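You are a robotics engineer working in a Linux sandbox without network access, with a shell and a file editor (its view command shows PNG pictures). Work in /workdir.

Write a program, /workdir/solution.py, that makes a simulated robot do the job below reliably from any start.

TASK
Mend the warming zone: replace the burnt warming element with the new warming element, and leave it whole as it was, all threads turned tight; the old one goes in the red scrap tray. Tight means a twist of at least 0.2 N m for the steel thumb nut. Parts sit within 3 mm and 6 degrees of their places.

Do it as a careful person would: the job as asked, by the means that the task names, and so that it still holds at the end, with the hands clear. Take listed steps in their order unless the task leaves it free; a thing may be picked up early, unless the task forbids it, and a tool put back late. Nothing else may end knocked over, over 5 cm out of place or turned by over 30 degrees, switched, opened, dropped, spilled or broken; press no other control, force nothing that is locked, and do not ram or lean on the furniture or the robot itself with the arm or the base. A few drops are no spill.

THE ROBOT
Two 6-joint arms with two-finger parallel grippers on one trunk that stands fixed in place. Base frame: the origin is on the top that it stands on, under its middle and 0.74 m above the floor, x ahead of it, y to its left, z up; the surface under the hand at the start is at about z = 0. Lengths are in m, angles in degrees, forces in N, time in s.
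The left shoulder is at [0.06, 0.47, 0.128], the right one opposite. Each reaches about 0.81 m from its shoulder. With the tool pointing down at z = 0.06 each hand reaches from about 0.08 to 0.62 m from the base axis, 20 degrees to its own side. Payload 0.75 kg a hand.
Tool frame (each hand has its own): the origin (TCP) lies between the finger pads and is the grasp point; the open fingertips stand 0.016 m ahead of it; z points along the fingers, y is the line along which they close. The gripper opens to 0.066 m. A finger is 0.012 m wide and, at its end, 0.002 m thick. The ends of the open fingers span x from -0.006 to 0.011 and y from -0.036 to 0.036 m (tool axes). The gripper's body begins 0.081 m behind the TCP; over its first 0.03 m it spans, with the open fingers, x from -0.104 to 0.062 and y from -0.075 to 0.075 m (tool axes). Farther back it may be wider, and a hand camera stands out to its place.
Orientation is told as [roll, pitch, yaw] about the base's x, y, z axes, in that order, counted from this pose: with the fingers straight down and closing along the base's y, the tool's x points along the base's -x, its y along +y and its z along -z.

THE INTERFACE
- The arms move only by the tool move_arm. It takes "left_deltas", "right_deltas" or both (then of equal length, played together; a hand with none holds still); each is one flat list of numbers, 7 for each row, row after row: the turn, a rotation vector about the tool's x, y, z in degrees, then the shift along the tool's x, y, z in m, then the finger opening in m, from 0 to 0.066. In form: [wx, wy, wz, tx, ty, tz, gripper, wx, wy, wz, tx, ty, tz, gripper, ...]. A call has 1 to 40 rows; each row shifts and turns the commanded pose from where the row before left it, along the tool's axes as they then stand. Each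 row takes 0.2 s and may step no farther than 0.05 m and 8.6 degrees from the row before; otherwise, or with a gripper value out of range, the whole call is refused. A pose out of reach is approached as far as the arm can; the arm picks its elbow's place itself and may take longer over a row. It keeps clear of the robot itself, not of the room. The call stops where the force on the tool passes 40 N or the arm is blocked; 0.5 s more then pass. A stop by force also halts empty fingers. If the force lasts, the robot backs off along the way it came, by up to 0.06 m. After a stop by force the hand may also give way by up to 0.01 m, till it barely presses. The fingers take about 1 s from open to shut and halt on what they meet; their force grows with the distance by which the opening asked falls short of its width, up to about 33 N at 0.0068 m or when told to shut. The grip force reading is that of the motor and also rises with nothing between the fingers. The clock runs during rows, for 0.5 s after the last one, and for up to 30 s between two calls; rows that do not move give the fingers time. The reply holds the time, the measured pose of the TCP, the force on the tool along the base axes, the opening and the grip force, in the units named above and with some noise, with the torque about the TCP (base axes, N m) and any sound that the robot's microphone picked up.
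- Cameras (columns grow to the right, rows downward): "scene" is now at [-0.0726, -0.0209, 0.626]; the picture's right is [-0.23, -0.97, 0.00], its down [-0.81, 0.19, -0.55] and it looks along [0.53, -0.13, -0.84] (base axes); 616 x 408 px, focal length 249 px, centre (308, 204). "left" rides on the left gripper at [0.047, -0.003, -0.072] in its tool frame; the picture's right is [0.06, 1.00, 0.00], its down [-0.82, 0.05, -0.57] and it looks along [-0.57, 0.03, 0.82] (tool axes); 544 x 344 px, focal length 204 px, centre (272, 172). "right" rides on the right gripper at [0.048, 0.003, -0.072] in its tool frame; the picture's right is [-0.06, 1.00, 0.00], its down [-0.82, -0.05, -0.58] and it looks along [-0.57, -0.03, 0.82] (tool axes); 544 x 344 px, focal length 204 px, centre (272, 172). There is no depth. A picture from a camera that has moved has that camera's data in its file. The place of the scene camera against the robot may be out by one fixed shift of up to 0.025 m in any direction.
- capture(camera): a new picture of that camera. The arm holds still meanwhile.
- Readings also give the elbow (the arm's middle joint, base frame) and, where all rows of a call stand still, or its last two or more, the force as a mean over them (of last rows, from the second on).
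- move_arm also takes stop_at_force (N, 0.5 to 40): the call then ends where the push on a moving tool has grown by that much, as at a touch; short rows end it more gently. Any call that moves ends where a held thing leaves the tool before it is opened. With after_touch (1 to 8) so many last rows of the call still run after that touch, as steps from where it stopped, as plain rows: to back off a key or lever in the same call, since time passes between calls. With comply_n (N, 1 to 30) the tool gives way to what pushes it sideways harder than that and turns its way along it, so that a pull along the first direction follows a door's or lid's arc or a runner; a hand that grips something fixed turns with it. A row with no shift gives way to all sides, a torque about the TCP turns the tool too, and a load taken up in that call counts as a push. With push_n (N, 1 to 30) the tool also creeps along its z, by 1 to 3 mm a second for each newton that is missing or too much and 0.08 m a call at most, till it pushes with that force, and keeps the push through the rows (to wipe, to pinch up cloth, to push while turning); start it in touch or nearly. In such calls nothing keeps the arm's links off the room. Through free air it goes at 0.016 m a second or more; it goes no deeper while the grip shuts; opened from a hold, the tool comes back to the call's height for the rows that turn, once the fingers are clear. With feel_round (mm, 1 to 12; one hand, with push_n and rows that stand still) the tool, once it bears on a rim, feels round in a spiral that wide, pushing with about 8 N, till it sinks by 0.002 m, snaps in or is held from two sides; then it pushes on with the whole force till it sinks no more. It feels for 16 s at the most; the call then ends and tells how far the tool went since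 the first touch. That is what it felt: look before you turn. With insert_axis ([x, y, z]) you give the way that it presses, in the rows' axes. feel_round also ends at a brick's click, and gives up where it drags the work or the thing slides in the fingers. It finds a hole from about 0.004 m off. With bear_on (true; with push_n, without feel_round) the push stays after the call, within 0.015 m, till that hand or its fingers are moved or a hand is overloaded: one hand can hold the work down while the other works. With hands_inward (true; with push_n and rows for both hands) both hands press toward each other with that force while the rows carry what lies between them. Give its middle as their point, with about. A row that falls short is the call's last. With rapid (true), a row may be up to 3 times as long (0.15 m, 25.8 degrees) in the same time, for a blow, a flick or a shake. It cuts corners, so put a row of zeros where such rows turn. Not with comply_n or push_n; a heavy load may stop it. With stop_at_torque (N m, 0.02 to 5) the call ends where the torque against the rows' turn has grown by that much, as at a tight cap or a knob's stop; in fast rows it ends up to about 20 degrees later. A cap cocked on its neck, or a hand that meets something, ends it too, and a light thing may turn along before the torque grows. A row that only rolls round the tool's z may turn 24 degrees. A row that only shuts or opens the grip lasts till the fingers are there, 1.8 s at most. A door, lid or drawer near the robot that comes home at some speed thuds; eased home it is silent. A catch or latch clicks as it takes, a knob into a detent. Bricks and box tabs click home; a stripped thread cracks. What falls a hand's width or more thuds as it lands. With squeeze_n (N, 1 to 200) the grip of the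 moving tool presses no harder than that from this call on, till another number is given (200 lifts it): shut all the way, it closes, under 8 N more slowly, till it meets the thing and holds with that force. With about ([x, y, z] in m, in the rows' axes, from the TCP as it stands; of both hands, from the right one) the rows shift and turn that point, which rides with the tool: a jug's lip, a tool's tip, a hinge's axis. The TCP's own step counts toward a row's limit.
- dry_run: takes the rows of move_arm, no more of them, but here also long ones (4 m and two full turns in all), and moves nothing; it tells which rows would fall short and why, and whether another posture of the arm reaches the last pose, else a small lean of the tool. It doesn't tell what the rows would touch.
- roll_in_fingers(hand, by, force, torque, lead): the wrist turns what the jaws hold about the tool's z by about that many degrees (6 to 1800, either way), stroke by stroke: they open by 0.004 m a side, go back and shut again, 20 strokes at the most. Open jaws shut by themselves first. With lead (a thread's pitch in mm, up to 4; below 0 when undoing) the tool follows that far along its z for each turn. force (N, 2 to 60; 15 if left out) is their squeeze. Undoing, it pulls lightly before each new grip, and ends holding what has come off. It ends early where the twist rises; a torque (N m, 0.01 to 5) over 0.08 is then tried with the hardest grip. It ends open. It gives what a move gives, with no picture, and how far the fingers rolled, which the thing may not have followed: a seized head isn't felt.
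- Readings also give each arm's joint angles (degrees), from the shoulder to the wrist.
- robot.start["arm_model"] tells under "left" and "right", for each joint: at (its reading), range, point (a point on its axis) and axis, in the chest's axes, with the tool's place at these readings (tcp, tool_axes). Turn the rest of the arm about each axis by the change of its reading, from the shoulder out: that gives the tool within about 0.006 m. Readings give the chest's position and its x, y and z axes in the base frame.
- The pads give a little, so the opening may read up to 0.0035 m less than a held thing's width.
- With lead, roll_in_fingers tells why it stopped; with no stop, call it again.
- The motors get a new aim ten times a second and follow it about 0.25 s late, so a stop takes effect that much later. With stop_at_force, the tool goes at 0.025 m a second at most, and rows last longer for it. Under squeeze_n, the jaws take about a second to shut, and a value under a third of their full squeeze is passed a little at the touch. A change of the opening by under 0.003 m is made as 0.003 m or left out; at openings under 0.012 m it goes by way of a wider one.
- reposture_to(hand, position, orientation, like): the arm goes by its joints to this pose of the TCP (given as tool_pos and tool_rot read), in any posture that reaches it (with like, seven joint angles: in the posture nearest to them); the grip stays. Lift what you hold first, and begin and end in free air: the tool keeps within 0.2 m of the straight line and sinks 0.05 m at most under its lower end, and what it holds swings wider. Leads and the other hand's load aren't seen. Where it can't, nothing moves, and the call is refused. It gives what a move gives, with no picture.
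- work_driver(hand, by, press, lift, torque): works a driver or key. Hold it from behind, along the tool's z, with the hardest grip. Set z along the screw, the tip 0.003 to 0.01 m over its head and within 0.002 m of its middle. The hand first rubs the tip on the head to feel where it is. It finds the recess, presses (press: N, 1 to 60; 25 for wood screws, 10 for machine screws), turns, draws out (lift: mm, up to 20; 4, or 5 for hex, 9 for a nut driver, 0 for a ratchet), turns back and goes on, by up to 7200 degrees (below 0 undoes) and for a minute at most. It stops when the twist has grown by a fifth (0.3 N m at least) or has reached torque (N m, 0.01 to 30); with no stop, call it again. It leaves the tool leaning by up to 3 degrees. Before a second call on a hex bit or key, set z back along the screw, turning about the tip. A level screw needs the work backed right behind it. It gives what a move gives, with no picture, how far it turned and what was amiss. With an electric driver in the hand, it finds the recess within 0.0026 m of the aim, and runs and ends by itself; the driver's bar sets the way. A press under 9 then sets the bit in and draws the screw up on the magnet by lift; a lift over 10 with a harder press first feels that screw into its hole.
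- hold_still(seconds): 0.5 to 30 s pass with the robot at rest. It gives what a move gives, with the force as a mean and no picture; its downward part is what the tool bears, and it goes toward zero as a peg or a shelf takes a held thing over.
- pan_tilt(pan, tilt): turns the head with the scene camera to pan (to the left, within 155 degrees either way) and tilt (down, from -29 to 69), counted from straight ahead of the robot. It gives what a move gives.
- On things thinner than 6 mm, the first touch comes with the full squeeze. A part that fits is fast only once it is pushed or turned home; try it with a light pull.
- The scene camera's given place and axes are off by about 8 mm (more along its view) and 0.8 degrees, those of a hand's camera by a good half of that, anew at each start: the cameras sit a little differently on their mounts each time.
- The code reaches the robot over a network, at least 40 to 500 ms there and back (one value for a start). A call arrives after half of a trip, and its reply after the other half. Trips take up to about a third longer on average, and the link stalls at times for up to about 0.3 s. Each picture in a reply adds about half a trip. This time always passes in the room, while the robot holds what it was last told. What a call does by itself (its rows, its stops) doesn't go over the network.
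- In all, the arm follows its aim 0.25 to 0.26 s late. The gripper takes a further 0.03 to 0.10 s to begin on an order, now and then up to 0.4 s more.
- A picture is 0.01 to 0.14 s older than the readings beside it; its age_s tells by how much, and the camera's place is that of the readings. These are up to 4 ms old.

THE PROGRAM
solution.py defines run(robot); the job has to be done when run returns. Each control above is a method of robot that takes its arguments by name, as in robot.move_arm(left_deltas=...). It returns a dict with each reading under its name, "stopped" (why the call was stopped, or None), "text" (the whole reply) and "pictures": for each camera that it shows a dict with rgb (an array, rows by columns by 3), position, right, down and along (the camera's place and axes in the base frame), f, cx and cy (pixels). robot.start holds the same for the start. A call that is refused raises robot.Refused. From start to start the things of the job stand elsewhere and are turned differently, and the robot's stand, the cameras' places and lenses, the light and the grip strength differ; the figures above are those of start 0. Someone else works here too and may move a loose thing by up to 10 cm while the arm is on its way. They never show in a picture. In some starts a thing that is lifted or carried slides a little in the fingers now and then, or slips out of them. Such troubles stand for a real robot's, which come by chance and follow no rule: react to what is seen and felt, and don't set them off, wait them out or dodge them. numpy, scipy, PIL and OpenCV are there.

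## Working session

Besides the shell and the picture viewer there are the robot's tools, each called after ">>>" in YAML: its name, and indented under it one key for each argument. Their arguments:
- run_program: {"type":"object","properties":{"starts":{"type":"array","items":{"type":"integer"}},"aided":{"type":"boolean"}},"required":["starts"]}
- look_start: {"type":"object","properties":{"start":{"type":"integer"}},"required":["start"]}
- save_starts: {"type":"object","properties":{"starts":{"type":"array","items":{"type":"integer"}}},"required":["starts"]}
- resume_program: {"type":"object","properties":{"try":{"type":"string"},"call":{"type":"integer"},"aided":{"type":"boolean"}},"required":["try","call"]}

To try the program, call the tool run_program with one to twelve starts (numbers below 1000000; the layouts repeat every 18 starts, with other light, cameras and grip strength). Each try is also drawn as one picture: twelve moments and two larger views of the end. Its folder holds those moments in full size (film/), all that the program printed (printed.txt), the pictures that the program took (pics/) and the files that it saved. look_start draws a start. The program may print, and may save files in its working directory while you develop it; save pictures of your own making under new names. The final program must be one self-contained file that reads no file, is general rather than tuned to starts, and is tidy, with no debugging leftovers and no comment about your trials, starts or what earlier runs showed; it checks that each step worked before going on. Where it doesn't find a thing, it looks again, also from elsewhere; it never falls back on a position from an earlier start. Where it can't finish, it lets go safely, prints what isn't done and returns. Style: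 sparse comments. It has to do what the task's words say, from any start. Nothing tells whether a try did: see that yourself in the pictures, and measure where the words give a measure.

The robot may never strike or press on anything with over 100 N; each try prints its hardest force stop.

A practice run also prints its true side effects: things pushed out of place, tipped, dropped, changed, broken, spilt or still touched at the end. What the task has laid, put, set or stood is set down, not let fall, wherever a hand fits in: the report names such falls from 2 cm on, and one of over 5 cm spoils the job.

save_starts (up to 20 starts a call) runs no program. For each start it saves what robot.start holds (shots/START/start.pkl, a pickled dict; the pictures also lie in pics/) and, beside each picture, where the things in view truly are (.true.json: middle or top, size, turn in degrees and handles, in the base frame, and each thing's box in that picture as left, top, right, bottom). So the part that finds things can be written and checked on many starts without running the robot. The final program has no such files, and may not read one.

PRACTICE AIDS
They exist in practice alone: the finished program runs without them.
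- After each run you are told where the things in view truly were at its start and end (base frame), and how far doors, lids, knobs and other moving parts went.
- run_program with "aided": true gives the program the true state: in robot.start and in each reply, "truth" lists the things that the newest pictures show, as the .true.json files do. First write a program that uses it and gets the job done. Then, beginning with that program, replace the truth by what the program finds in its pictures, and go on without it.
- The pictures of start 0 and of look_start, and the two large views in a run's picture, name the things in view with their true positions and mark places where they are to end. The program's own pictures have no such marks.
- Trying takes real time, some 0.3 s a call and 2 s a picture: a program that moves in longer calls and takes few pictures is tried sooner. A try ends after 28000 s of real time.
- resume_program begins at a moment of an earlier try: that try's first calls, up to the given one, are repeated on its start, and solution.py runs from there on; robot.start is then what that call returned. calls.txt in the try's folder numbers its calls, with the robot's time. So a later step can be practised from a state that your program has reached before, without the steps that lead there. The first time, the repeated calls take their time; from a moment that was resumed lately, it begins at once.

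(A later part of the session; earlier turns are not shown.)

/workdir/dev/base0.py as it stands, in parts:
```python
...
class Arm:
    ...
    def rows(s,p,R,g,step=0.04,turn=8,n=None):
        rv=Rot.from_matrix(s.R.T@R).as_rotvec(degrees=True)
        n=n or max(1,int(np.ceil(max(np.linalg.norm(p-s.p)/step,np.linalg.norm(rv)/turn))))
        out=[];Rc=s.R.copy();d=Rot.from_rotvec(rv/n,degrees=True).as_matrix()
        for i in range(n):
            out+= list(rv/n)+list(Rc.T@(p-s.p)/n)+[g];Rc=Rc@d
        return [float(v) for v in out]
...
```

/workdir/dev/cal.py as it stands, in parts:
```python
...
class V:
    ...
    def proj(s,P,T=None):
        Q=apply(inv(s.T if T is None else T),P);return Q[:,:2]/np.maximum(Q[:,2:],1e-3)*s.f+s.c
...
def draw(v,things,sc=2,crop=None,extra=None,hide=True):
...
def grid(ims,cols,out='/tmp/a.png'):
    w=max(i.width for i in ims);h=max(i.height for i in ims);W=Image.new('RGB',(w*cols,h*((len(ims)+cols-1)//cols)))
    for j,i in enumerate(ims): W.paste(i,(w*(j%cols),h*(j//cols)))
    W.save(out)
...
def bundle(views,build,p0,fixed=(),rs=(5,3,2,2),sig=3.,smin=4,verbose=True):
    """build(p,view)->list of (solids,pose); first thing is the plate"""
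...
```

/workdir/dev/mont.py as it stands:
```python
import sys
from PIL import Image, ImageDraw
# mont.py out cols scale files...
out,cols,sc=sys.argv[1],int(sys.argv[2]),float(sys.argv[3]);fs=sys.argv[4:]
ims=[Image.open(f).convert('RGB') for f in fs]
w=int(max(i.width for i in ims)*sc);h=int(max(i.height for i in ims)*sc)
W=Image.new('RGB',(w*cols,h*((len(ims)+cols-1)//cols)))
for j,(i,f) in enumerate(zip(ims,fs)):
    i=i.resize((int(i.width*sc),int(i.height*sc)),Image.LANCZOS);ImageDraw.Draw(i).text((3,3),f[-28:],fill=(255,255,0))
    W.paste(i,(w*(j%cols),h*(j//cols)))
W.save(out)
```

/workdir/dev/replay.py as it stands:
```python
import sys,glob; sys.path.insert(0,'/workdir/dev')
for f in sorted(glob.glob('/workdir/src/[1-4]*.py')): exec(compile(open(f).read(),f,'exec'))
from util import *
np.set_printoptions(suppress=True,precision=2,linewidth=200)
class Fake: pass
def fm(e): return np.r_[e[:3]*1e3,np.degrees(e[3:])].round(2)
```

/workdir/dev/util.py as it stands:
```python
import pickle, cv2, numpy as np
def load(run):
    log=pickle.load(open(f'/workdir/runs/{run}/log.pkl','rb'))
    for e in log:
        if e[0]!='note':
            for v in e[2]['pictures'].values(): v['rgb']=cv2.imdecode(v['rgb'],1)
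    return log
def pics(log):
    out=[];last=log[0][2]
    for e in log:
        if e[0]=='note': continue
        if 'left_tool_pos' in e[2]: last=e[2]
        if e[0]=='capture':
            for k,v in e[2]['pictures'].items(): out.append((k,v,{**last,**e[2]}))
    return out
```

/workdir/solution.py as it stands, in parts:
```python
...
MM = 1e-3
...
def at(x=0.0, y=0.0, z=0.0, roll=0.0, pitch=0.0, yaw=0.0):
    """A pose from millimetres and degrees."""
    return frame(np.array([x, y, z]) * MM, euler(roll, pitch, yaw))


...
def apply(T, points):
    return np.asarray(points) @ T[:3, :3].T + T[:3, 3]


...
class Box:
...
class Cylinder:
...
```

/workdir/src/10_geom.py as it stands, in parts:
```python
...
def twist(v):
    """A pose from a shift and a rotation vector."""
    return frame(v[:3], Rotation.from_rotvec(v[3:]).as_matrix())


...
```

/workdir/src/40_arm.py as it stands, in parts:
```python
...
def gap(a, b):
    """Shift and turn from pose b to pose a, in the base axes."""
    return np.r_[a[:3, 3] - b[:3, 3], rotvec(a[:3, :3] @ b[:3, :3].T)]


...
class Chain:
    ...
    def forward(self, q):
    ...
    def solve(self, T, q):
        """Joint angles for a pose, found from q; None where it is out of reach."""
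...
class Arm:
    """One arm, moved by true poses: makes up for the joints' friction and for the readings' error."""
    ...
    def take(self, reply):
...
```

>>> resume_program:
  try: "006_start0"
  call: 208
  aided: true

```text
start 0: the program ran to its end; ended at 796 s after 136 calls; force stops 0; side effects: none; picture: runs/007_start0/film.png
truly, at the start (base frame, m): new warming element middle [0.198, 0.26, 0.015], turned -35.0 degrees; hold-down clamp middle [0.283, 0.096, 0.049], turned -90.0 degrees; hold-down clamp middle [0.283, -0.066, 0.049], turned 90.0 degrees; heat limiter middle [0.299, 0.015, 0.041], turned -90.0 degrees; steel thumb nut middle [0.283, 0.11, 0.062], turned -90.0 degrees; steel thumb nut middle [0.283, -0.08, 0.062], turned -90.0 degrees; burnt warming element middle [0.275, 0.015, 0.029], turned -90.0 degrees; red scrap tray top [0.304, -0.334, 0.004], turned -107.0 degrees; warming zone leaflet middle [0.524, 0.049, 0.133], turned -89.0 degrees; red scrap tray middle [0.304, -0.334, 0.015], turned -107.0 degrees
truly, at the end (base frame, m): new warming element middle [0.198, 0.26, 0.015], turned -35.0 degrees; hold-down clamp middle [0.27, 0.111, 0.053], turned 180.0 degrees; hold-down clamp middle [0.137, -0.067, 0.005], turned 89.0 degrees; heat limiter middle [0.136, 0.083, 0.006], turned -180.0 degrees; steel thumb nut middle [0.283, 0.11, 0.067], turned 75.0 degrees; steel thumb nut middle [0.136, -0.116, 0.008], turned 5.0 degrees; burnt warming element middle [0.298, -0.324, 0.019], turned -91.0 degrees; red scrap tray top [0.304, -0.334, 0.004], turned -107.0 degrees; red scrap tray middle [0.304, -0.334, 0.015], turned -107.0 degrees; white burner switch middle [0.237, -0.561, 0.026],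 turned -97.0 degrees; white burner switch middle [0.332, -0.56, 0.026], turned -84.0 degrees; brown burner switch middle [0.237, -0.645, 0.026], turned -86.0 degrees; red pilot light middle [0.413, -0.613, 0.018], turned 90.0 degrees; brown burner switch middle [0.332, -0.645, 0.026], turned -93.0 degrees; lamp holder middle [0.413, -0.635, 0.01], turned -90.0 degrees; orange pilot light middle [0.413, -0.657, 0.018], turned 90.0 degrees
21 -0.01  0.02  0.06] left [-0.05 -0.06  0.11 -0.01 -0.    0.02]
  look 0.85 120 innov [-0.06 -0.36 -0.4   0.02 -0.15 -0.1 ] left [-0.35 -0.11 -0.12  0.04 -0.15 -0.03]
  look 0.77 53 innov [ 0.02  0.02  0.05 -0.04  0.01  0.14] left [ 0.06  0.08  0.01 -0.03  0.02  0.12]
  look 0.87 35 innov [-0.06  0.05 -0.09 -0.05  0.05  0.12] left [ 0.04  0.1   0.01 -0.03  0.04  0.1 ]
el right p [285.29 -45.94  46.57] yaw -0.1 cmd-read [ 3.49 -5.1  12.23  1.02 -0.34 -0.07] F [ 0.9  3.8 -0.6] M [ 0.04 -0.04  0.01] w 0.0086  []
lift right p [284.89 -45.45  48.55] yaw -0.1 cmd-read [ 3.16 -0.6  14.94  1.66 -0.54  0.02] F [-1.6 -3.9 -1.6] M [-0.03 -0.08  0.02] w 0.0086  []
lift right p [285.68 -45.64  49.65] yaw 0.0 cmd-read [ 4.91 -1.98 14.87  1.6  -0.41 -0.2 ] F [-1.6 -1.1 -3.9] M [-0.04 -0.05  0.01] w 0.0086  []
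lift right p [285.36 -45.12  52.97] yaw 0.0 cmd-read [ 2.34 -0.69 17.4   2.21 -0.63 -0.12] F [-0.6 -2.2 -3.7] M [-0.04 -0.04  0.05] w 0.0086  []
lift right p [285.06 -45.72  52.17] yaw 0.0 cmd-read [ 1.68 -2.53 17.14  1.92 -0.48 -0.14] F [ 3.5  6.1 -2.7] M [-0.22  0.03 -0.05] w 0.0086  []
lift right p [285.33 -45.18  56.8 ] yaw 0.1 cmd-read [ 2.72 -1.1  20.58  2.51 -0.83 -0.16] F [-0.6 -0.2 -4.2] M [-0.02 -0.07 -0.02] w 0.0086  []
lift right p [283.79 -47.55  59.16] yaw -0.0 cmd-read [ 3.01 -1.4  21.43  2.54 -0.87 -0.11] F [ 1.3  2.8 -5.6] M [-0.06 -0.15 -0.02] w 0.0086  []
lift right p [285.87 -46.77  90.42] yaw -0.1 cmd-read [ 4.06 -1.93 22.9   2.59 -0.86  0.02] F [ 0.   0.6 -4.8] M [ 0.02 -0.05  0.  ] w 0.0086  []
  look 0.53 43 innov [ 0.  0.  0. -0.  0.  0.] left [ 0.  0.  0. -0.  0.  0.]
   T burnt warming element [0.276, 0.014, 0.072] -91.0 1 [0.055, 0.088]
   T burnt warming element [0.292, -0.331, 0.059] -91.0 0 [0.043, 0.074]
down right p [ 300.63 -395.71   40.7 ] yaw 0.1 cmd-read [ 1.55 -5.89 -2.45 -0.86  0.58  0.03] F [1.  0.8 1.2] M [-0.15  0.12  0.01] w 0.0086  []
down right p [ 303.63 -393.1    36.9 ] yaw 0.0 cmd-read [ 6.05 -3.61  1.47 -0.47 -0.43  0.33] F [-3.  -1.3 -1.5] M [-0.14  0.12 -0.03] w 0.0086  []
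down right p [ 305.23 -394.67   36.98] yaw 0.1 cmd-read [ 2.82 -5.11 -1.71 -0.8   0.44  0.05] F [-1.6  0.   0.4] M [-0.19  0.1  -0.02] w 0.0086  []
down right p [ 307.44 -392.66   35.33] yaw 0.1 cmd-read [ 2.19 -4.04 -3.07 -0.59  0.37  0.25] F [-4.  -3.  14.7] M [-0.1   0.37  0.02] w 0.0086  []
   T burnt warming element [0.298, -0.33, 0.019] -91.0 0 [0.004, 0.034]
   T burnt warming element [0.298, -0.324, 0.019] -91.0 0 [0.004, 0.034]
CALL 344
```

```bash
cd /workdir; sed -n '/==== LIVE/,$p' runs/007_start0/printed.txt | head -32 | cut -c1-170; ls runs/007_start0/pics/*.png | sed 's/.*\///' | tr '\n' ' '; tail -2 runs/007_start0/calls.txt; python3 dev/mont.py /tmp/a.png 3 1.1 $(ls runs/007_start0/pics/*.png | grep -v /000_ | head -13 | tail -12)
```

```text
==== LIVE from 208
  look 0.87 64 innov [ 0.25  0.33  0.28 -0.06 -0.09 -0.05] left [ 0.01  0.1   0.05 -0.04 -0.02 -0.04]
   T hold-down clamp [0.27, 0.111, 0.053] 180.0 0 [0.048, 0.058]
   T hold-down clamp [0.137, -0.067, 0.005] 89.0 0 [0.0, 0.01]
   T steel thumb nut [0.283, 0.11, 0.067] 75.0 0 [0.06, 0.075]
   T steel thumb nut [0.136, -0.116, 0.008] 5.0 0 [0.0, 0.015]
CALL 208
  look 0.83 77 innov [ 0.08  0.24  0.25 -0.01 -0.08  0.04] left [-0.09  0.02  0.03 -0.   -0.05  0.  ]
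  look 0.82 74 innov [-0.01  0.09  0.03  0.06 -0.03  0.04] left [-0.04 -0.08  0.03  0.04 -0.02  0.02]
  look 0.66 39 innov [ 0.  0. -0.  0. -0.  0.] left [ 0.  0. -0.  0. -0.  0.]
lim left p [368.4   14.91  56.94] yaw -0.1 cmd-read [ 2.7  -3.05 25.49 -1.94 -1.2   0.12] F [ 5.5 -6.8 -1. ] M [0.36 0.09 0.03] w 0.0367  []
lift left p [368.9   15.21  57.14] yaw 0.1 cmd-read [ 5.3  -1.08 26.52 -1.93 -1.14  0.48] F [ 0.3 -2.6  0.7] M [ 0.02  0.01 -0.02] w 0.0367  ['heard: pop']
lift left p [367.8   14.93  61.23] yaw 0.1 cmd-read [ 2.98 -3.04 25.02 -1.73 -1.3  -0.08] F [-0.7  0.8 -3.1] M [-0.15 -0.08 -0.04] w 0.0367  []
lift left p [368.61  14.84  63.84] yaw 0.1 cmd-read [ 5.01  1.85  2.31  0.24  0.15 -0.11] F [-6.1  7.5 -2.2] M [-0.14 -0.02  0.03] w 0.0367  []
lift left p [368.62  14.94  63.94] yaw -0.0 cmd-read [ 4.98  1.76  5.22  0.14  0.15 -0.02] F [-4.3  2.9 -1.4] M [-0.14 -0.06  0.02] w 0.0367  []
lift left p [369.95  16.67  70.74] yaw 0.1 cmd-read [ 3.91 -2.04 25.53 -1.99 -1.08 -0.11] F [ 0.4 -2.1 -2. ] M [-0.1  -0.13 -0.02] w 0.0367  []
lift left p [366.56  15.9   71.74] yaw 0.0 cmd-read [ 2.06 -2.43  7.44 -0.2   0.07 -0.01] F [-0.2 -0.4  0.2] M [0.06 0.01 0.  ] w 0.0367  []
lift left p [370.41  17.85 105.67] yaw -0.1 cmd-read [ 2.9  -0.65  3.53  0.04  0.16  0.05] F [-5.5  6.7 -1.3] M [-0.12 -0.07 -0.03] w 0.0367  []
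  look 0.81 75 innov [-0.02 -0.01 -0.22  0.03  0.04 -0.05] left [ 0.05 -0.03 -0.04  0.02  0.03 -0.02]
   T heat limiter [0.301, 0.018, 0.089] -90.0 0 [0.074, 0.105]
down left p [134.34  15.1   32.06] yaw -90.2 cmd-read [0.53 1.37 0.17 0.52 0.81 0.2 ] F [-0.2 -1.   2. ] M [ 0.16  0.01 -0.01] w 0.0367  []
down left p [132.31  14.92  32.93] yaw -89.7 cmd-read [-0.57 -3.08 18.79 -1.69  0.29 -0.02] F [ 1.4 -7.9 -1.1] M [ 0.13  0.03 -0.04] w 0.0367  []
down left p [135.19  13.4   30.24] yaw -90.2 cmd-read [ 0.52 -1.85  2.83  0.09  0.48  0.21] F [-1.9  7.   0. ] M [-0.15 -0.05  0.  ] w 0.0367  []
   T heat limiter [0.135, 0.081, 0.015] 180.0 0 [0.0, 0.031]
   T heat limiter [0.136, 0.083, 0.006] -180.0 8 [-0.02, 0.032]
CALL 254
  look 0.83 78 innov [-0.36 -0.26 -0.75 -0.04  0.01  0.05] left [-0.06 -0.12  0.    0.04 -0.03  0.02]
  look 0.81 69 innov [ 0.1  -0.38  0.07 -0.    0.    0.08] left [ 0.01 -0.15  0.02  0.03  0.    0.05]
  look 0.75 68 innov [-0.27  0.04  0.21 -0.01  0.02  0.06] left [-0.05 -0.06  0.11 -0.01 -0.    0.02]
  look 0.85 120 innov [-0.06 -0.36 -0.4   0.02 -0.15 -0.1 ] left [-0.35 -0.11 -0.12  0.04 -0.15 -0.03]
  look 0.77 53 innov [ 0.02  0.02  0.05 -0.04  0.01  0.14] left [ 0.06  0.08  0.01 -0.03  0.02  0.12]
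  look 0.87 35 innov [-0.06  0.05 -0.09 -0.05  0.05  0.12] left [ 0.04  0.1   0.01 -0.03  0.04  0.1 ]
248_left.png 251_left.png 257_left.png 262_left.png 264_left.png 272_left.png 276_right.png 278_right.png 280_right.png 287_left.png 291_left.png 293_left.png 295_left.png 300_right.png 302_right.png 305_right.png 307_right.png 309_right.png 319_right.png 328_right.png 331_right.png 336_right.png 341_right.png 345_right.png 351_left.png 356_left.png 361_left.png 366_left.png 372_left.png 377_left.png 382_left.png 387_left.png 390_scene.png 343 794.9 s move_arm
344 795.5 s capture
```

View /tmp/a.png

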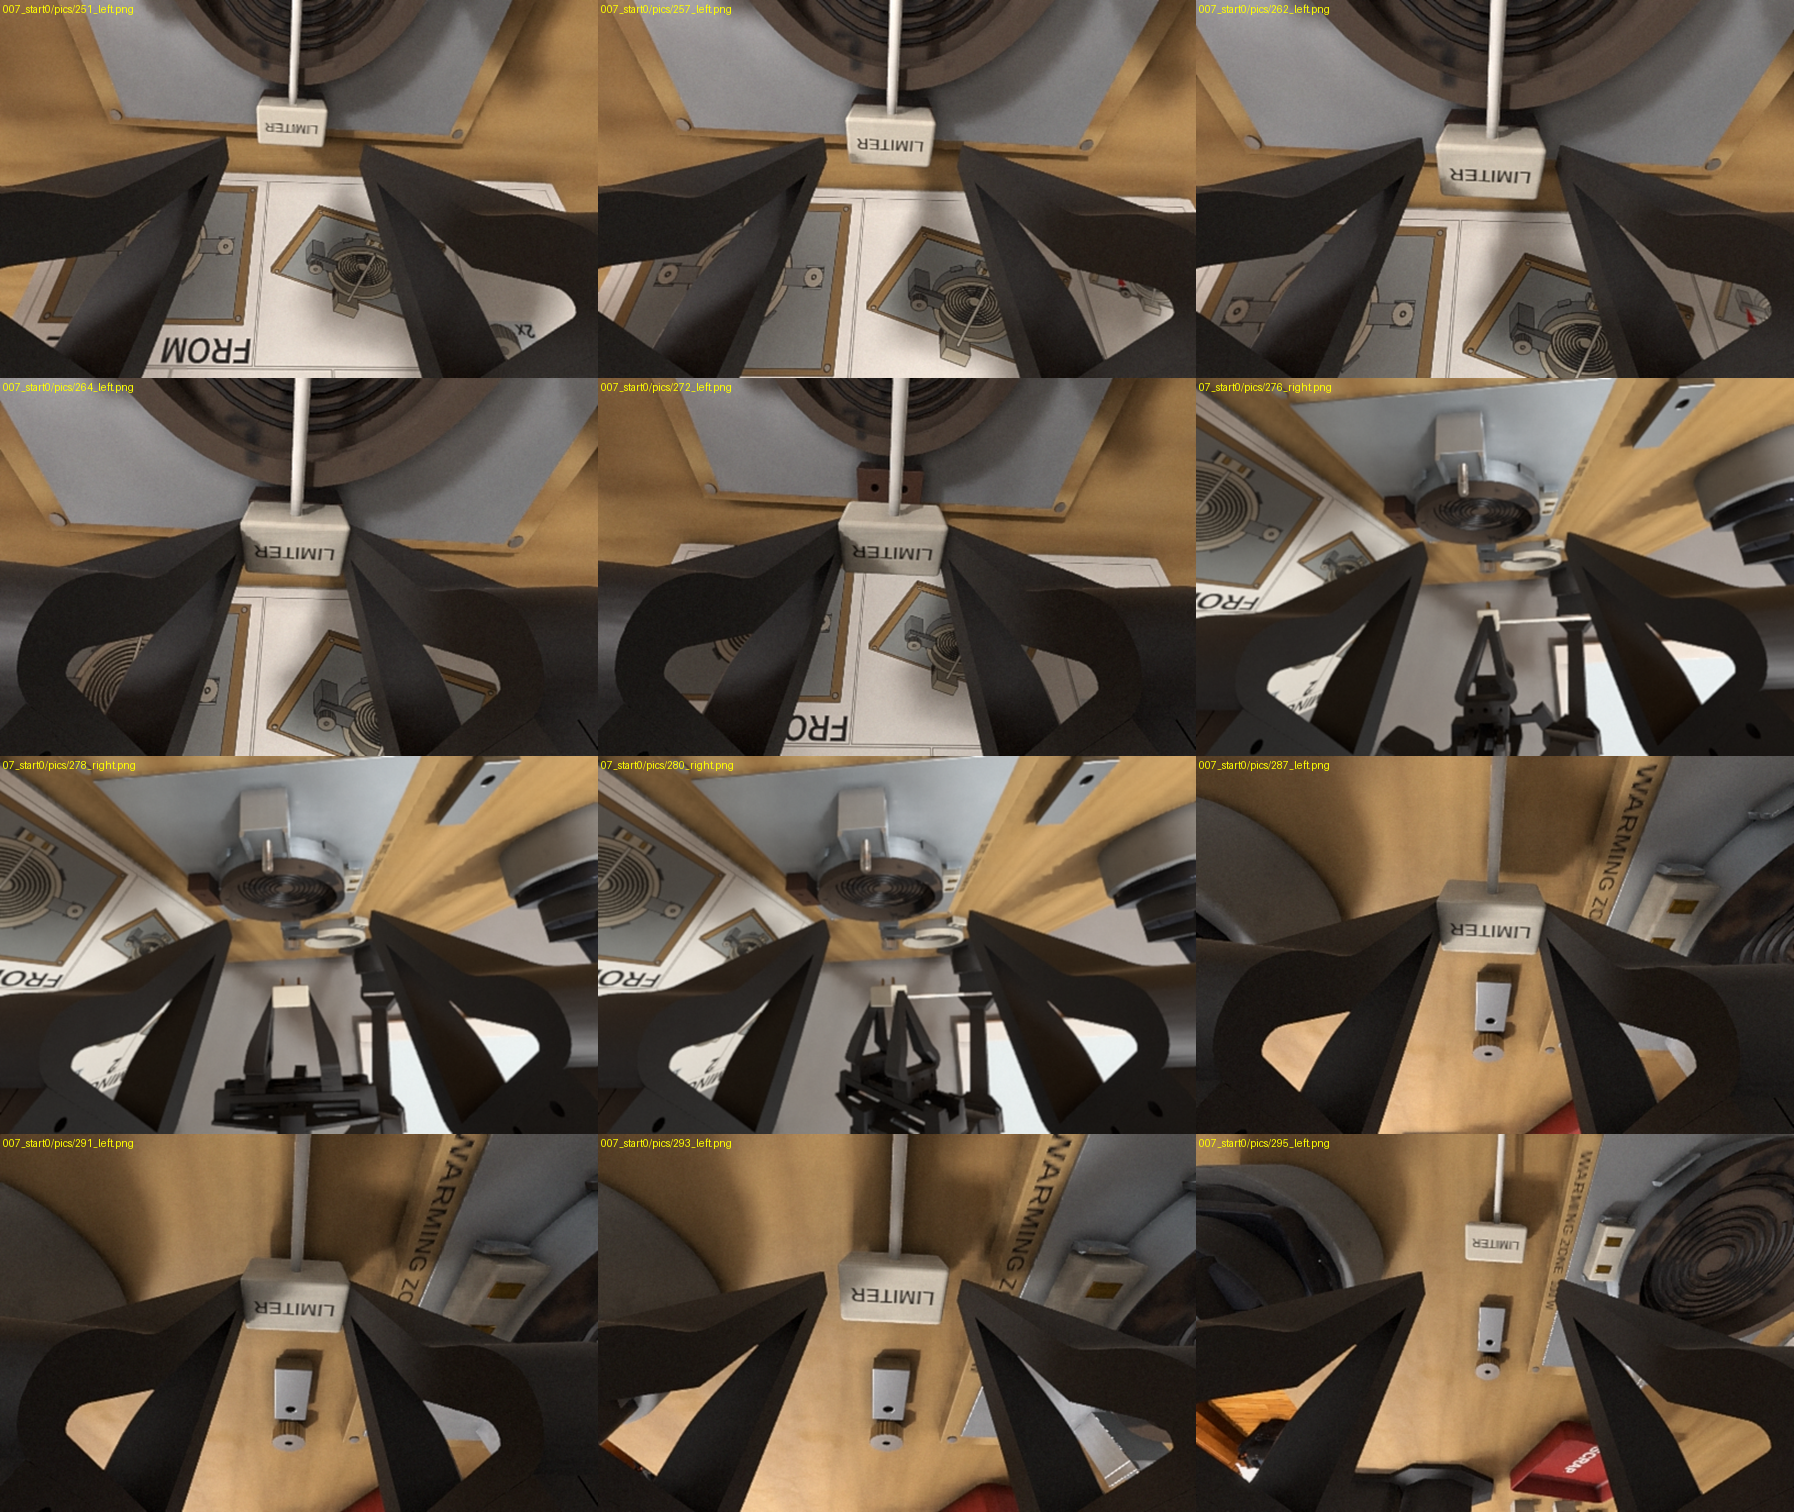

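```bash
cd /workdir && P=runs/007_start0/pics; python3 dev/mont.py /tmp/a.png 3 1.1 $P/302_right.png $P/319_right.png $P/328_right.png $P/341_right.png $P/351_left.png $P/356_left.png $P/361_left.png $P/366_left.png $P/372_left.png $P/377_left.png $P/382_left.png $P/387_left.png
```

```text
(no output)
```

View /tmp/a.png

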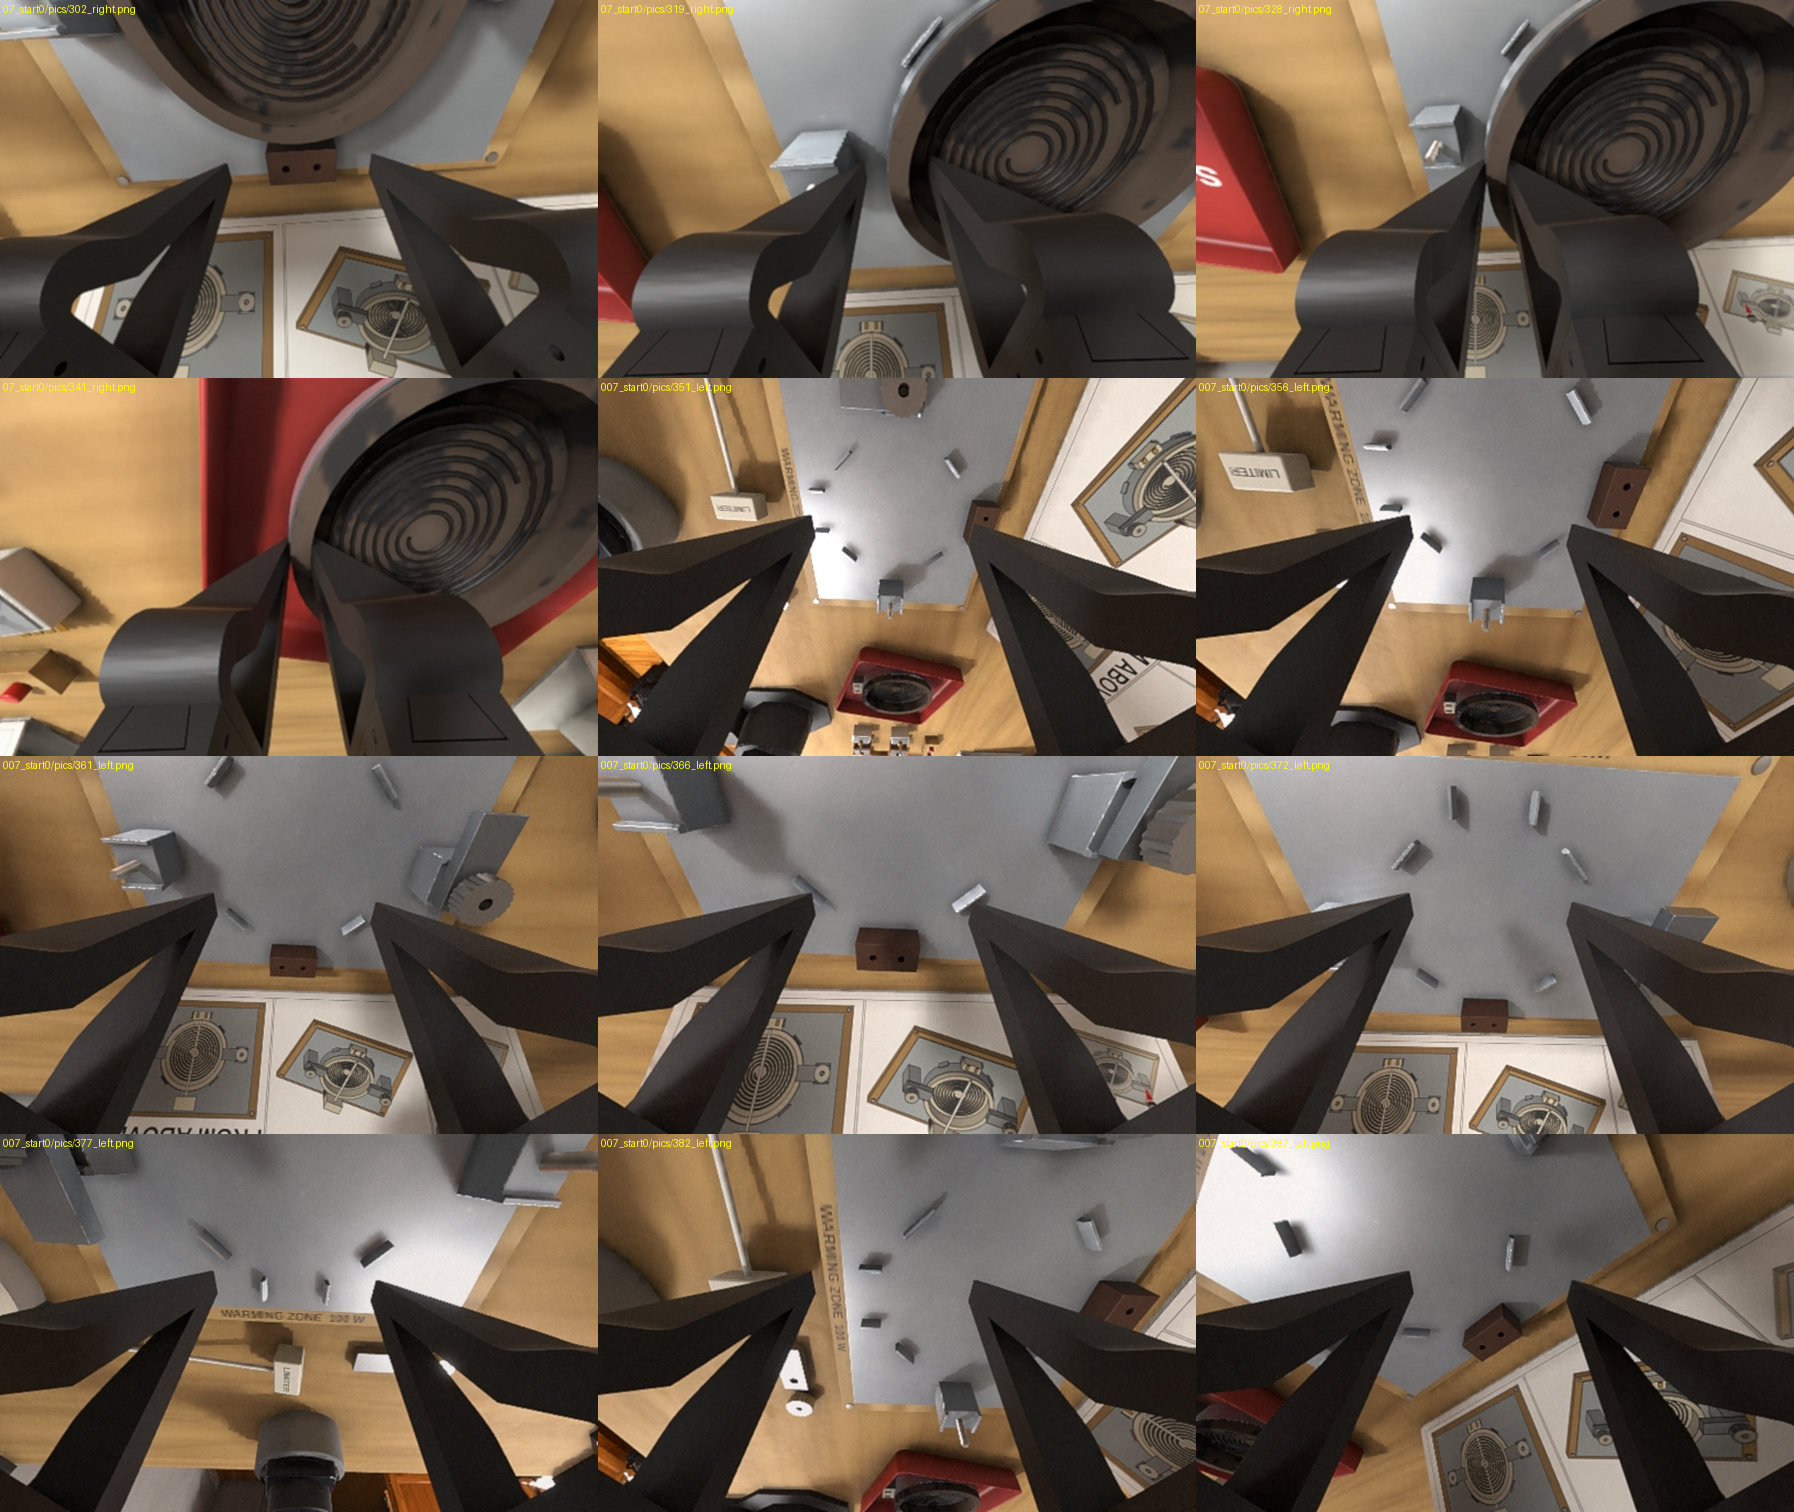

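```bash
cd /workdir && cat > dev/rerun.py <<'EOF'
# replays a run's own solution offline and collects the hand views with believed poses
import sys,pickle,io,contextlib
def rerun(run,hook=None):
    src=open(f'/workdir/runs/{run}/solution.py').read()
    log=[e for e in pickle.load(open(f'/workdir/runs/{run}/log.pkl','rb')) if e[0]!='note']
    G={'__name__':'x'};exec(src,G);G['_RESUME']=(run,len(log)-1);views=[]
    old=G['Arm'].picture
    def pic(self,*a,**k):
        v=old(self,*a,**k);v.call=self.robot.n;v.side=self.side;v.mount=self.mount;v.width=self.width;v.truth=self.robot.log[-1][2].get('truth');views.append(v);return v
    G['Arm'].picture=pic
    class F:
        start=None;Refused=KeyError
        def __getattr__(s,n):
            def g(**k): raise StopIteration
            return g
    if hook: hook(G)
    with contextlib.redirect_stdout(io.StringIO()):
        try: G['main'](G['Logged'](F()))
        except StopIteration: pass
    return views
if __name__=='__main__':
    vs=rerun(sys.argv[1]);pickle.dump([v.__dict__ for v in vs],open(f'/tmp/views_{sys.argv[1]}.pkl','wb'));print([(v.call,v.side[0]) for v in vs])
EOF
python3 dev/rerun.py 007_start0
cat > /tmp/c.py <<'EOF'
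exec(open('/workdir/dev/cal.py').read())
import pickle
def mk(d):
    v=V.__new__(V);v.name=f"{d['call']}{d['side']}";v.rgb=d['rgb'].astype('u1');v.f=d['f'];v.c=d['centre'];v.T0=d['pose'].copy();v.T=d['pose'].copy();v.img=d['smooth'];v.mask=d['blocked'];v.call=d['call'];return v
ALL={d['call']:mk(d) for d in pickle.load(open('/tmp/views_007_start0.pkl','rb'))}
B=at(283,15,0)
EOF
cat > /tmp/c1.py <<'EOF'
exec(open('/tmp/c.py').read())
ks=sorted(ALL);bare=ks[-8:];stud=[k for k in ks if 108<k<128];sock=[k for k in ks if 254<k<266][:3]
print(bare,stud,sock)
p0=dict(px0=-92,px1=98,py=120,pz=14,sx0=72,sx1=96,sy=20,sz=35,hx=84,hy=9,hr=2.3,ox=14,oy=12,oz=44,cz=48,cx=12,stz=66,str=3,tr=66.5,tt=2,tw=9,tz=22,ta=45,gx0=-80,gx1=-68,gy=19,gz=22)
def build(p,v):
    s=[Box((p['px0'],p['px1']),(-p['py'],p['py']),(12,p['pz']),n=45,edges='top'),Box((p['sx0'],p['sx1']),(-p['sy'],p['sy']),(14,p['sz']))]
    s+=[Cylinder(p['hr'],(p['sz']-1,p['sz']+.01),at(p['hx'],k*p['hy']),n=10,edges='top') for k in (1,-1)]
    for k in (1,-1):
        s+=[Box((-p['cx'],p['cx']),(-p['oy'],p['oy']),(14,p['oz']),at(y=95*k),edges='top')]+[Box((j*p['cx'],j*p['ox']),(-p['oy'],p['oy']),(14,p['cz']),at(y=95*k)) for j in (1,-1)]
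        s+=[Box((p['gx0'],p['gx1']),(k*p['gy'],k*(p['gy']+p['tt'])),(14,p['gz']),n=4)]
        s+=[Box((p['tr'],p['tr']+p['tt']),(-p['tw'],p['tw']),(14,p['tz']),at(yaw=k*a),n=4) for a in (p['ta'],180-p['ta'])]
    s+=[Cylinder(p['str'],(44,p['stz']),at(y=-95),n=10,edges='upper',sides=8)]
    th=[(s,B)]
    if v.call not in bare: th+=[([Cylinder(65,(14,44),edges='none'),Box((-81,-60),(-18,18),(14,29),edges='none')],B)]
    if v.call in stud: th+=[([Box((72,96),(-21,21),(14,56),edges='none')],B)]
    th+=[([Box((-40,13),(82,108),(48,75),edges='none')] if v.call>200 else [Box((-13,13),(56,108),(44,70),edges='none')],B)]
    return th
vs=[ALL[k] for k in bare+stud+sock]
p=bundle(vs,build,p0,fixed=('py','pz','px0','px1'),rs=(4,3,2,2))
ims=[]
for k,pt in ((bare[3],(84,0,30)),(sock[1],(84,0,30)),(bare[1],(84,0,30)),(bare[2],(0,-95,44)),(stud[0],(0,-95,44)),(stud[1],(0,-95,44)),(bare[4],(-62,30,18)),(bare[5],(-62,-30,18)),(bare[3],(47,47,18))):
    v=ALL[k];c=v.proj(apply(B,np.array([pt])*MM))[0].astype(int);ims.append(draw(v,build(p,v),5,(c[0]-50,c[1]-40,c[0]+50,c[1]+40)))
grid(ims,3)
EOF
python3 /tmp/c1.py
```

```text
[(3, 'r'), (5, 'r'), (7, 'r'), (9, 'r'), (11, 'r'), (69, 'r'), (75, 'r'), (85, 'r'), (90, 'r'), (97, 'r'), (106, 'r'), (111, 'r'), (116, 'r'), (121, 'r'), (126, 'r'), (130, 'l'), (132, 'l'), (134, 'l'), (136, 'l'), (138, 'l'), (186, 'l'), (191, 'l'), (197, 'l'), (199, 'l'), (201, 'l'), (203, 'l'), (205, 'l'), (208, 'l'), (211, 'l'), (216, 'l'), (221, 'l'), (223, 'l'), (231, 'l'), (234, 'r'), (236, 'r'), (238, 'r'), (245, 'l'), (249, 'l'), (251, 'l'), (253, 'l'), (257, 'r'), (259, 'r'), (262, 'r'), (264, 'r'), (266, 'r'), (275, 'r'), (284, 'r'), (287, 'r'), (292, 'r'), (297, 'r'), (300, 'r'), (306, 'l'), (311, 'l'), (316, 'l'), (321, 'l'), (326, 'l'), (331, 'l'),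 (336, 'l'), (341, 'l')]
[306, 311, 316, 321, 326, 331, 336, 341] [111, 116, 121, 126] [257, 259, 262]
4 5011 0.332
3 5032 0.296
2 4991 0.267
2 4986 0.262
sx0=73.22, sx1=95.13, sy=19.84, sz=33.47, hx=84.15, hy=9.04, hr=1.98, ox=14.30, oy=11.88, oz=44.14, cz=48.05, cx=12.94, stz=64.75, str=2.49, tr=65.98, tt=2.50, tw=9.98, tz=21.40, ta=44.97, gx0=-80.98, gx1=-67.25, gy=18.85, gz=21.69
```

View /tmp/a.png

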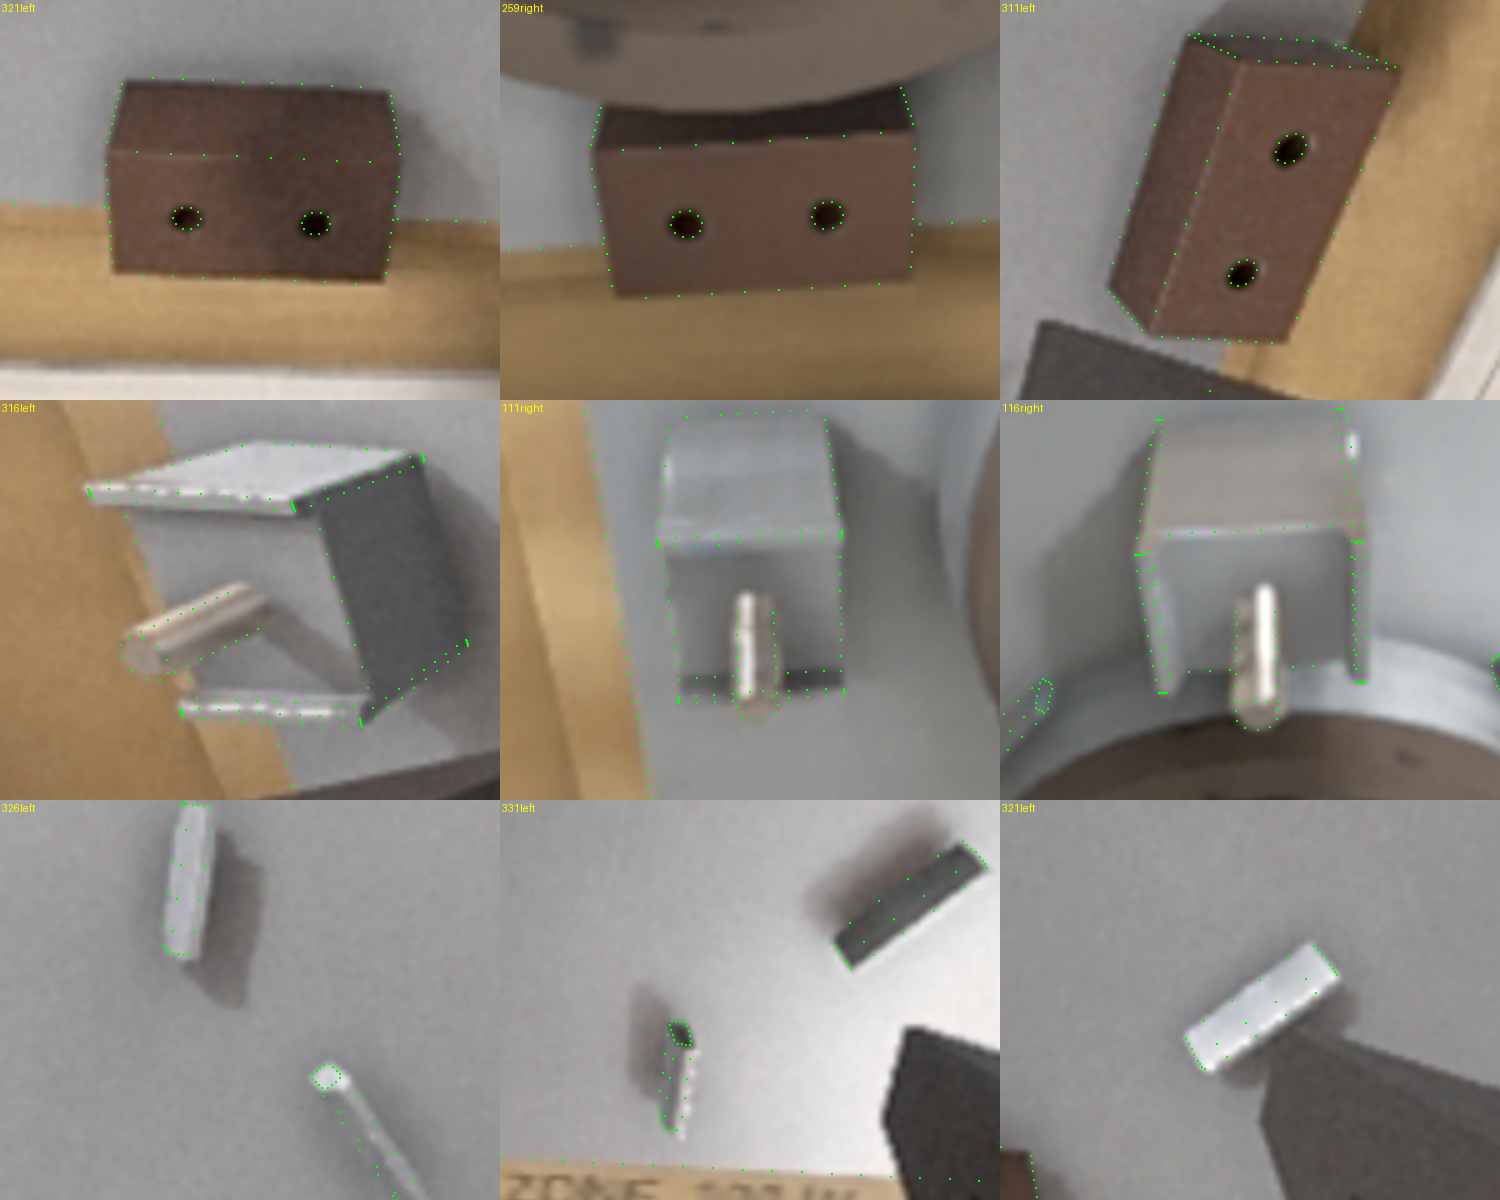

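```bash
cd /workdir
cat > /tmp/s.py <<'EOF'
exec(open('/workdir/dev/replay.py').read())
import pickle
for run in ('005_start0','005_start1'):
  log=pickle.load(open(f'/workdir/runs/{run}/log.pkl','rb'))
  for side in ('left','right'):
    r=Fake();r.start={**log[0][2],'pictures':{k:{**v,'rgb':cv2.imdecode(v['rgb'],1)} for k,v in log[0][2]['pictures'].items()}}
    a=Arm(r,side);cmd=a.reading;rows=[]
    for e in log[1:]:
        if e[0]!='move_arm' or f'{side}_deltas' not in e[1]: continue
        d=np.reshape(e[1][f'{side}_deltas'],(-1,7));q0=a.q.copy();c0=a.chain.solve(cmd,a.q);cb=cmd
        for x in d: cmd=cmd@twist(np.r_[x[3:6],np.radians(x[:3])])
        a.take(e[2]);c1=a.chain.solve(cmd,a.q);J=a.chain.forward(a.q)[1]
        rows.append((np.degrees(q0),np.degrees(a.q),np.degrees(c0),np.degrees(c1),J.T@np.r_[a.force,a.moment],np.r_[len(d),0,0,0,0,0],fm(gap(cmd,cb))))
    q0,q1,c0,c1,tau,n,dc=map(np.array,zip(*rows))
    if run=='005_start0' and side=='left':
        for k in range(20,52): print(int(n[k,0]),'dc',(c1-c0)[k,:5],'dq',(q1-q0)[k,:5],'off',(c1-q1)[k,:5],'tau',tau[k,:5])
EOF
python3 /tmp/s.py
```

```text
1 dc [-0.12  1.1  -0.47  0.2  -0.26] dq [ 0.12 -0.02  0.02  0.   -0.01] off [ 0.   -0.5   0.14 -0.03 -0.42] tau [-0.13  0.28  0.32 -0.06  0.12]
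3 dc [-0.54  1.6  -1.35 -0.32  0.86] dq [-0.38  0.13 -0.42 -0.17 -0.03] off [-0.16  0.98 -0.78 -0.18  0.47] tau [0.03 0.67 1.94 0.07 1.07]
1 dc [-0.  0. -0.  0.  0.] dq [-0.01  0.03 -0.09 -0.    0.05] off [-0.15  0.95 -0.7  -0.18  0.41] tau [0.37 0.48 1.54 0.18 0.83]
3 dc [ 0.02 -0.21  3.29  0.69 -2.98] dq [ 0.    0.04  2.22  0.27 -1.92] off [-0.13  0.69  0.37  0.23 -0.65] tau [-0.15 -0.81 -0.94 -0.11 -0.15]
1 dc [ 0.12 -1.1  -0.47 -0.2   0.27] dq [ 0.01  0.    0.04  0.1  -0.03] off [-0.02 -0.41 -0.14 -0.07 -0.35] tau [-0.13  0.36  0.21 -0.08 -0.01]
3 dc [ 0.28  1.23 -2.04  1.13  1.5 ] dq [ 0.11 -0.01 -1.78  0.79  1.19] off [ 0.15  0.83 -0.39  0.27 -0.04] tau [-0.11  0.62  2.16 -0.11  1.18]
1 dc [ 0.  0. -0.  0. -0.] dq [ 0.01  0.04 -0.09 -0.    0.06] off [ 0.14  0.79 -0.3   0.27 -0.1 ] tau [-0.04  0.73  1.8  -0.01  0.89]
6 dc [-1.28 -4.16  3.71 -1.39 -1.41] dq [-0.91 -2.05  3.08 -1.12 -1.05] off [-0.22 -1.32  0.33 -0.   -0.46] tau [ 0.51 -0.14 -1.97  0.3  -1.23]
1 dc [ 0.12  1.1  -0.47  0.2   0.26] dq [-0.01 -0.1   0.15  0.14 -0.44] off [-0.09 -0.12 -0.29  0.06  0.24] tau [-0.03  0.59  0.71 -0.03  0.13]
6 dc [-0.13  2.   -1.6  -0.43  0.86] dq [-0.2   1.11 -1.22 -0.25  0.56] off [-0.02  0.77 -0.67 -0.12  0.54] tau [-0.09  0.84  2.25 -0.07  1.15]
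1 dc [-0.  0. -0. -0.  0.] dq [-0.01  0.04 -0.06 -0.    0.02] off [-0.01  0.73 -0.61 -0.12  0.52] tau [0.17 0.12 1.06 0.06 0.65]
3 dc [ 0.51 -2.8   2.07  0.49 -2.17] dq [ 0.29 -0.65  1.25  0.34 -1.57] off [ 0.21 -1.42  0.21  0.03 -0.08] tau [-0.3   0.07 -2.03 -0.14 -1.4 ]
1 dc [-0.12  1.1  -0.47 -0.2   0.27] dq [-0.01 -0.07  0.15  0.01 -0.17] off [ 0.11 -0.25 -0.4  -0.18  0.36] tau [-0.26 -0.11 -0.62 -0.11 -0.37]
3 dc [-0.37  1.02 -0.56 -0.63  1.73] dq [-0.24  0.   -0.57 -0.7   1.89] off [-0.02  0.76 -0.4  -0.12  0.19] tau [-0.21  0.6   1.78 -0.01  0.96]
1 dc [-0. -0. -0.  0.  0.] dq [ 0.01  0.02 -0.05 -0.1   0.02] off [-0.04  0.74 -0.34 -0.02  0.18] tau [0.35 0.29 1.35 0.19 0.79]
3 dc [ 0.49  0.14 -0.51  0.75  0.25] dq [ 0.19  0.04 -0.42  0.7   0.46] off [ 0.26  0.84 -0.43  0.04 -0.03] tau [-0.06  0.38  1.79 -0.02  1.  ]
1 dc [-0.12 -1.1   0.47 -0.2  -0.27] dq [ 0.01  0.04 -0.08 -0.    0.04] off [ 0.13 -0.3   0.11 -0.16 -0.33] tau [ 0.04 -0.58 -1.21  0.06 -0.49]
3 dc [ 0.39 -0.02  0.54 -0.31 -0.34] dq [ 0.42  0.    0.54 -0.41 -0.5 ] off [ 0.11 -0.32  0.11 -0.05 -0.17] tau [-0.23 -0.71 -1.58 -0.1  -0.67]
1 dc [ 0.  0. -0. -0.  0.] dq [ 0.05 -0.03  0.07 -0.1  -0.05] off [ 0.06 -0.29  0.04  0.05 -0.12] tau [ 0.17 -0.46 -1.24  0.07 -0.54]
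3 dc [-0.25  2.43 -2.04 -0.67 -1.02] dq [-0.09  1.25 -1.51 -0.38 -0.69] off [-0.09  0.9  -0.49 -0.24 -0.46] tau [-0.12  0.09  1.75 -0.02  1.37]
1 dc [ 0.12 -1.1   0.47  0.2   0.27] dq [ 0.   -0.03  0.02  0.01 -0.09] off [ 0.03 -0.18 -0.05 -0.05 -0.1 ] tau [-0.42  0.06  0.07 -0.21 -0.  ]
3 dc [-0.67 -2.71  2.03  1.41  0.99] dq [-0.44 -1.61  1.96  1.25  0.32] off [-0.2  -1.28  0.03  0.11  0.56] tau [ 0.3  -0.39 -1.78  0.13 -1.23]
1 dc [ 0.  0. -0.  0.  0.] dq [-0.01  0.   -0.03 -0.02  0.12] off [-0.19 -1.28  0.05  0.12  0.44] tau [ 0.59 -0.53 -2.19  0.25 -1.48]
3 dc [-0.28  2.61 -1.81 -0.64  0.83] dq [-0.34  0.28 -1.01 -0.14  1.01] off [-0.12  1.05 -0.74 -0.38  0.26] tau [-0.1   0.68  2.11 -0.03  1.09]
1 dc [ 0.12 -1.1   0.47  0.2  -0.26] dq [ 0.02  0.06 -0.01 -0.1  -0.06] off [-0.03 -0.11 -0.27 -0.08  0.06] tau [-0.03 -0.25 -0.99  0.   -0.47]
3 dc [ 0.71 -1.67  1.6  -0.45 -2.14] dq [ 0.5  -0.16  0.53 -0.16 -1.4 ] off [ 0.18 -1.62  0.8  -0.37 -0.68] tau [-0.4   0.45 -1.33 -0.21 -1.06]
1 dc [-0.  0. -0.  0.  0.] dq [ 0.01 -0.11  0.14  0.01 -0.13] off [ 0.18 -1.51  0.67 -0.38 -0.55] tau [-0.3  -0.09 -1.82 -0.17 -1.17]
9 dc [-2.31 -2.94  4.19  0.74 -0.58] dq [-1.86 -3.13  4.5   0.46 -0.86] off [-0.27 -1.32  0.36 -0.11 -0.28] tau [ 0.31 -0.21 -1.97  0.22 -1.15]
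1 dc [ 0.12  1.1  -0.47 -0.2   0.27] dq [-0.02 -0.02  0.04  0.02 -0.15] off [-0.13 -0.2  -0.15 -0.33  0.14] tau [ 0.46 -0.02 -0.94  0.25 -0.52]
9 dc [ 0.34 -1.65  1.14 -0.23  0.4 ] dq [ 0.08 -0.64  1.06 -0.34  0.23] off [ 0.12 -1.21 -0.06 -0.22  0.31] tau [ 0.27  0.4  -1.65  0.21 -1.26]
1 dc [-0.  0. -0.  0.  0.] dq [ 0.   -0.06  0.06 -0.   -0.  ] off [ 0.12 -1.15 -0.12 -0.22  0.31] tau [-0.28 -0.13 -1.73 -0.09 -1.07]
3 dc [-0.33  2.82 -1.16 -0.27 -1.46] dq [-0.19  0.96 -0.8   0.   -0.76] off [-0.02  0.71 -0.48 -0.49 -0.39] tau [0.29 0.9  2.13 0.17 1.2 ]
```

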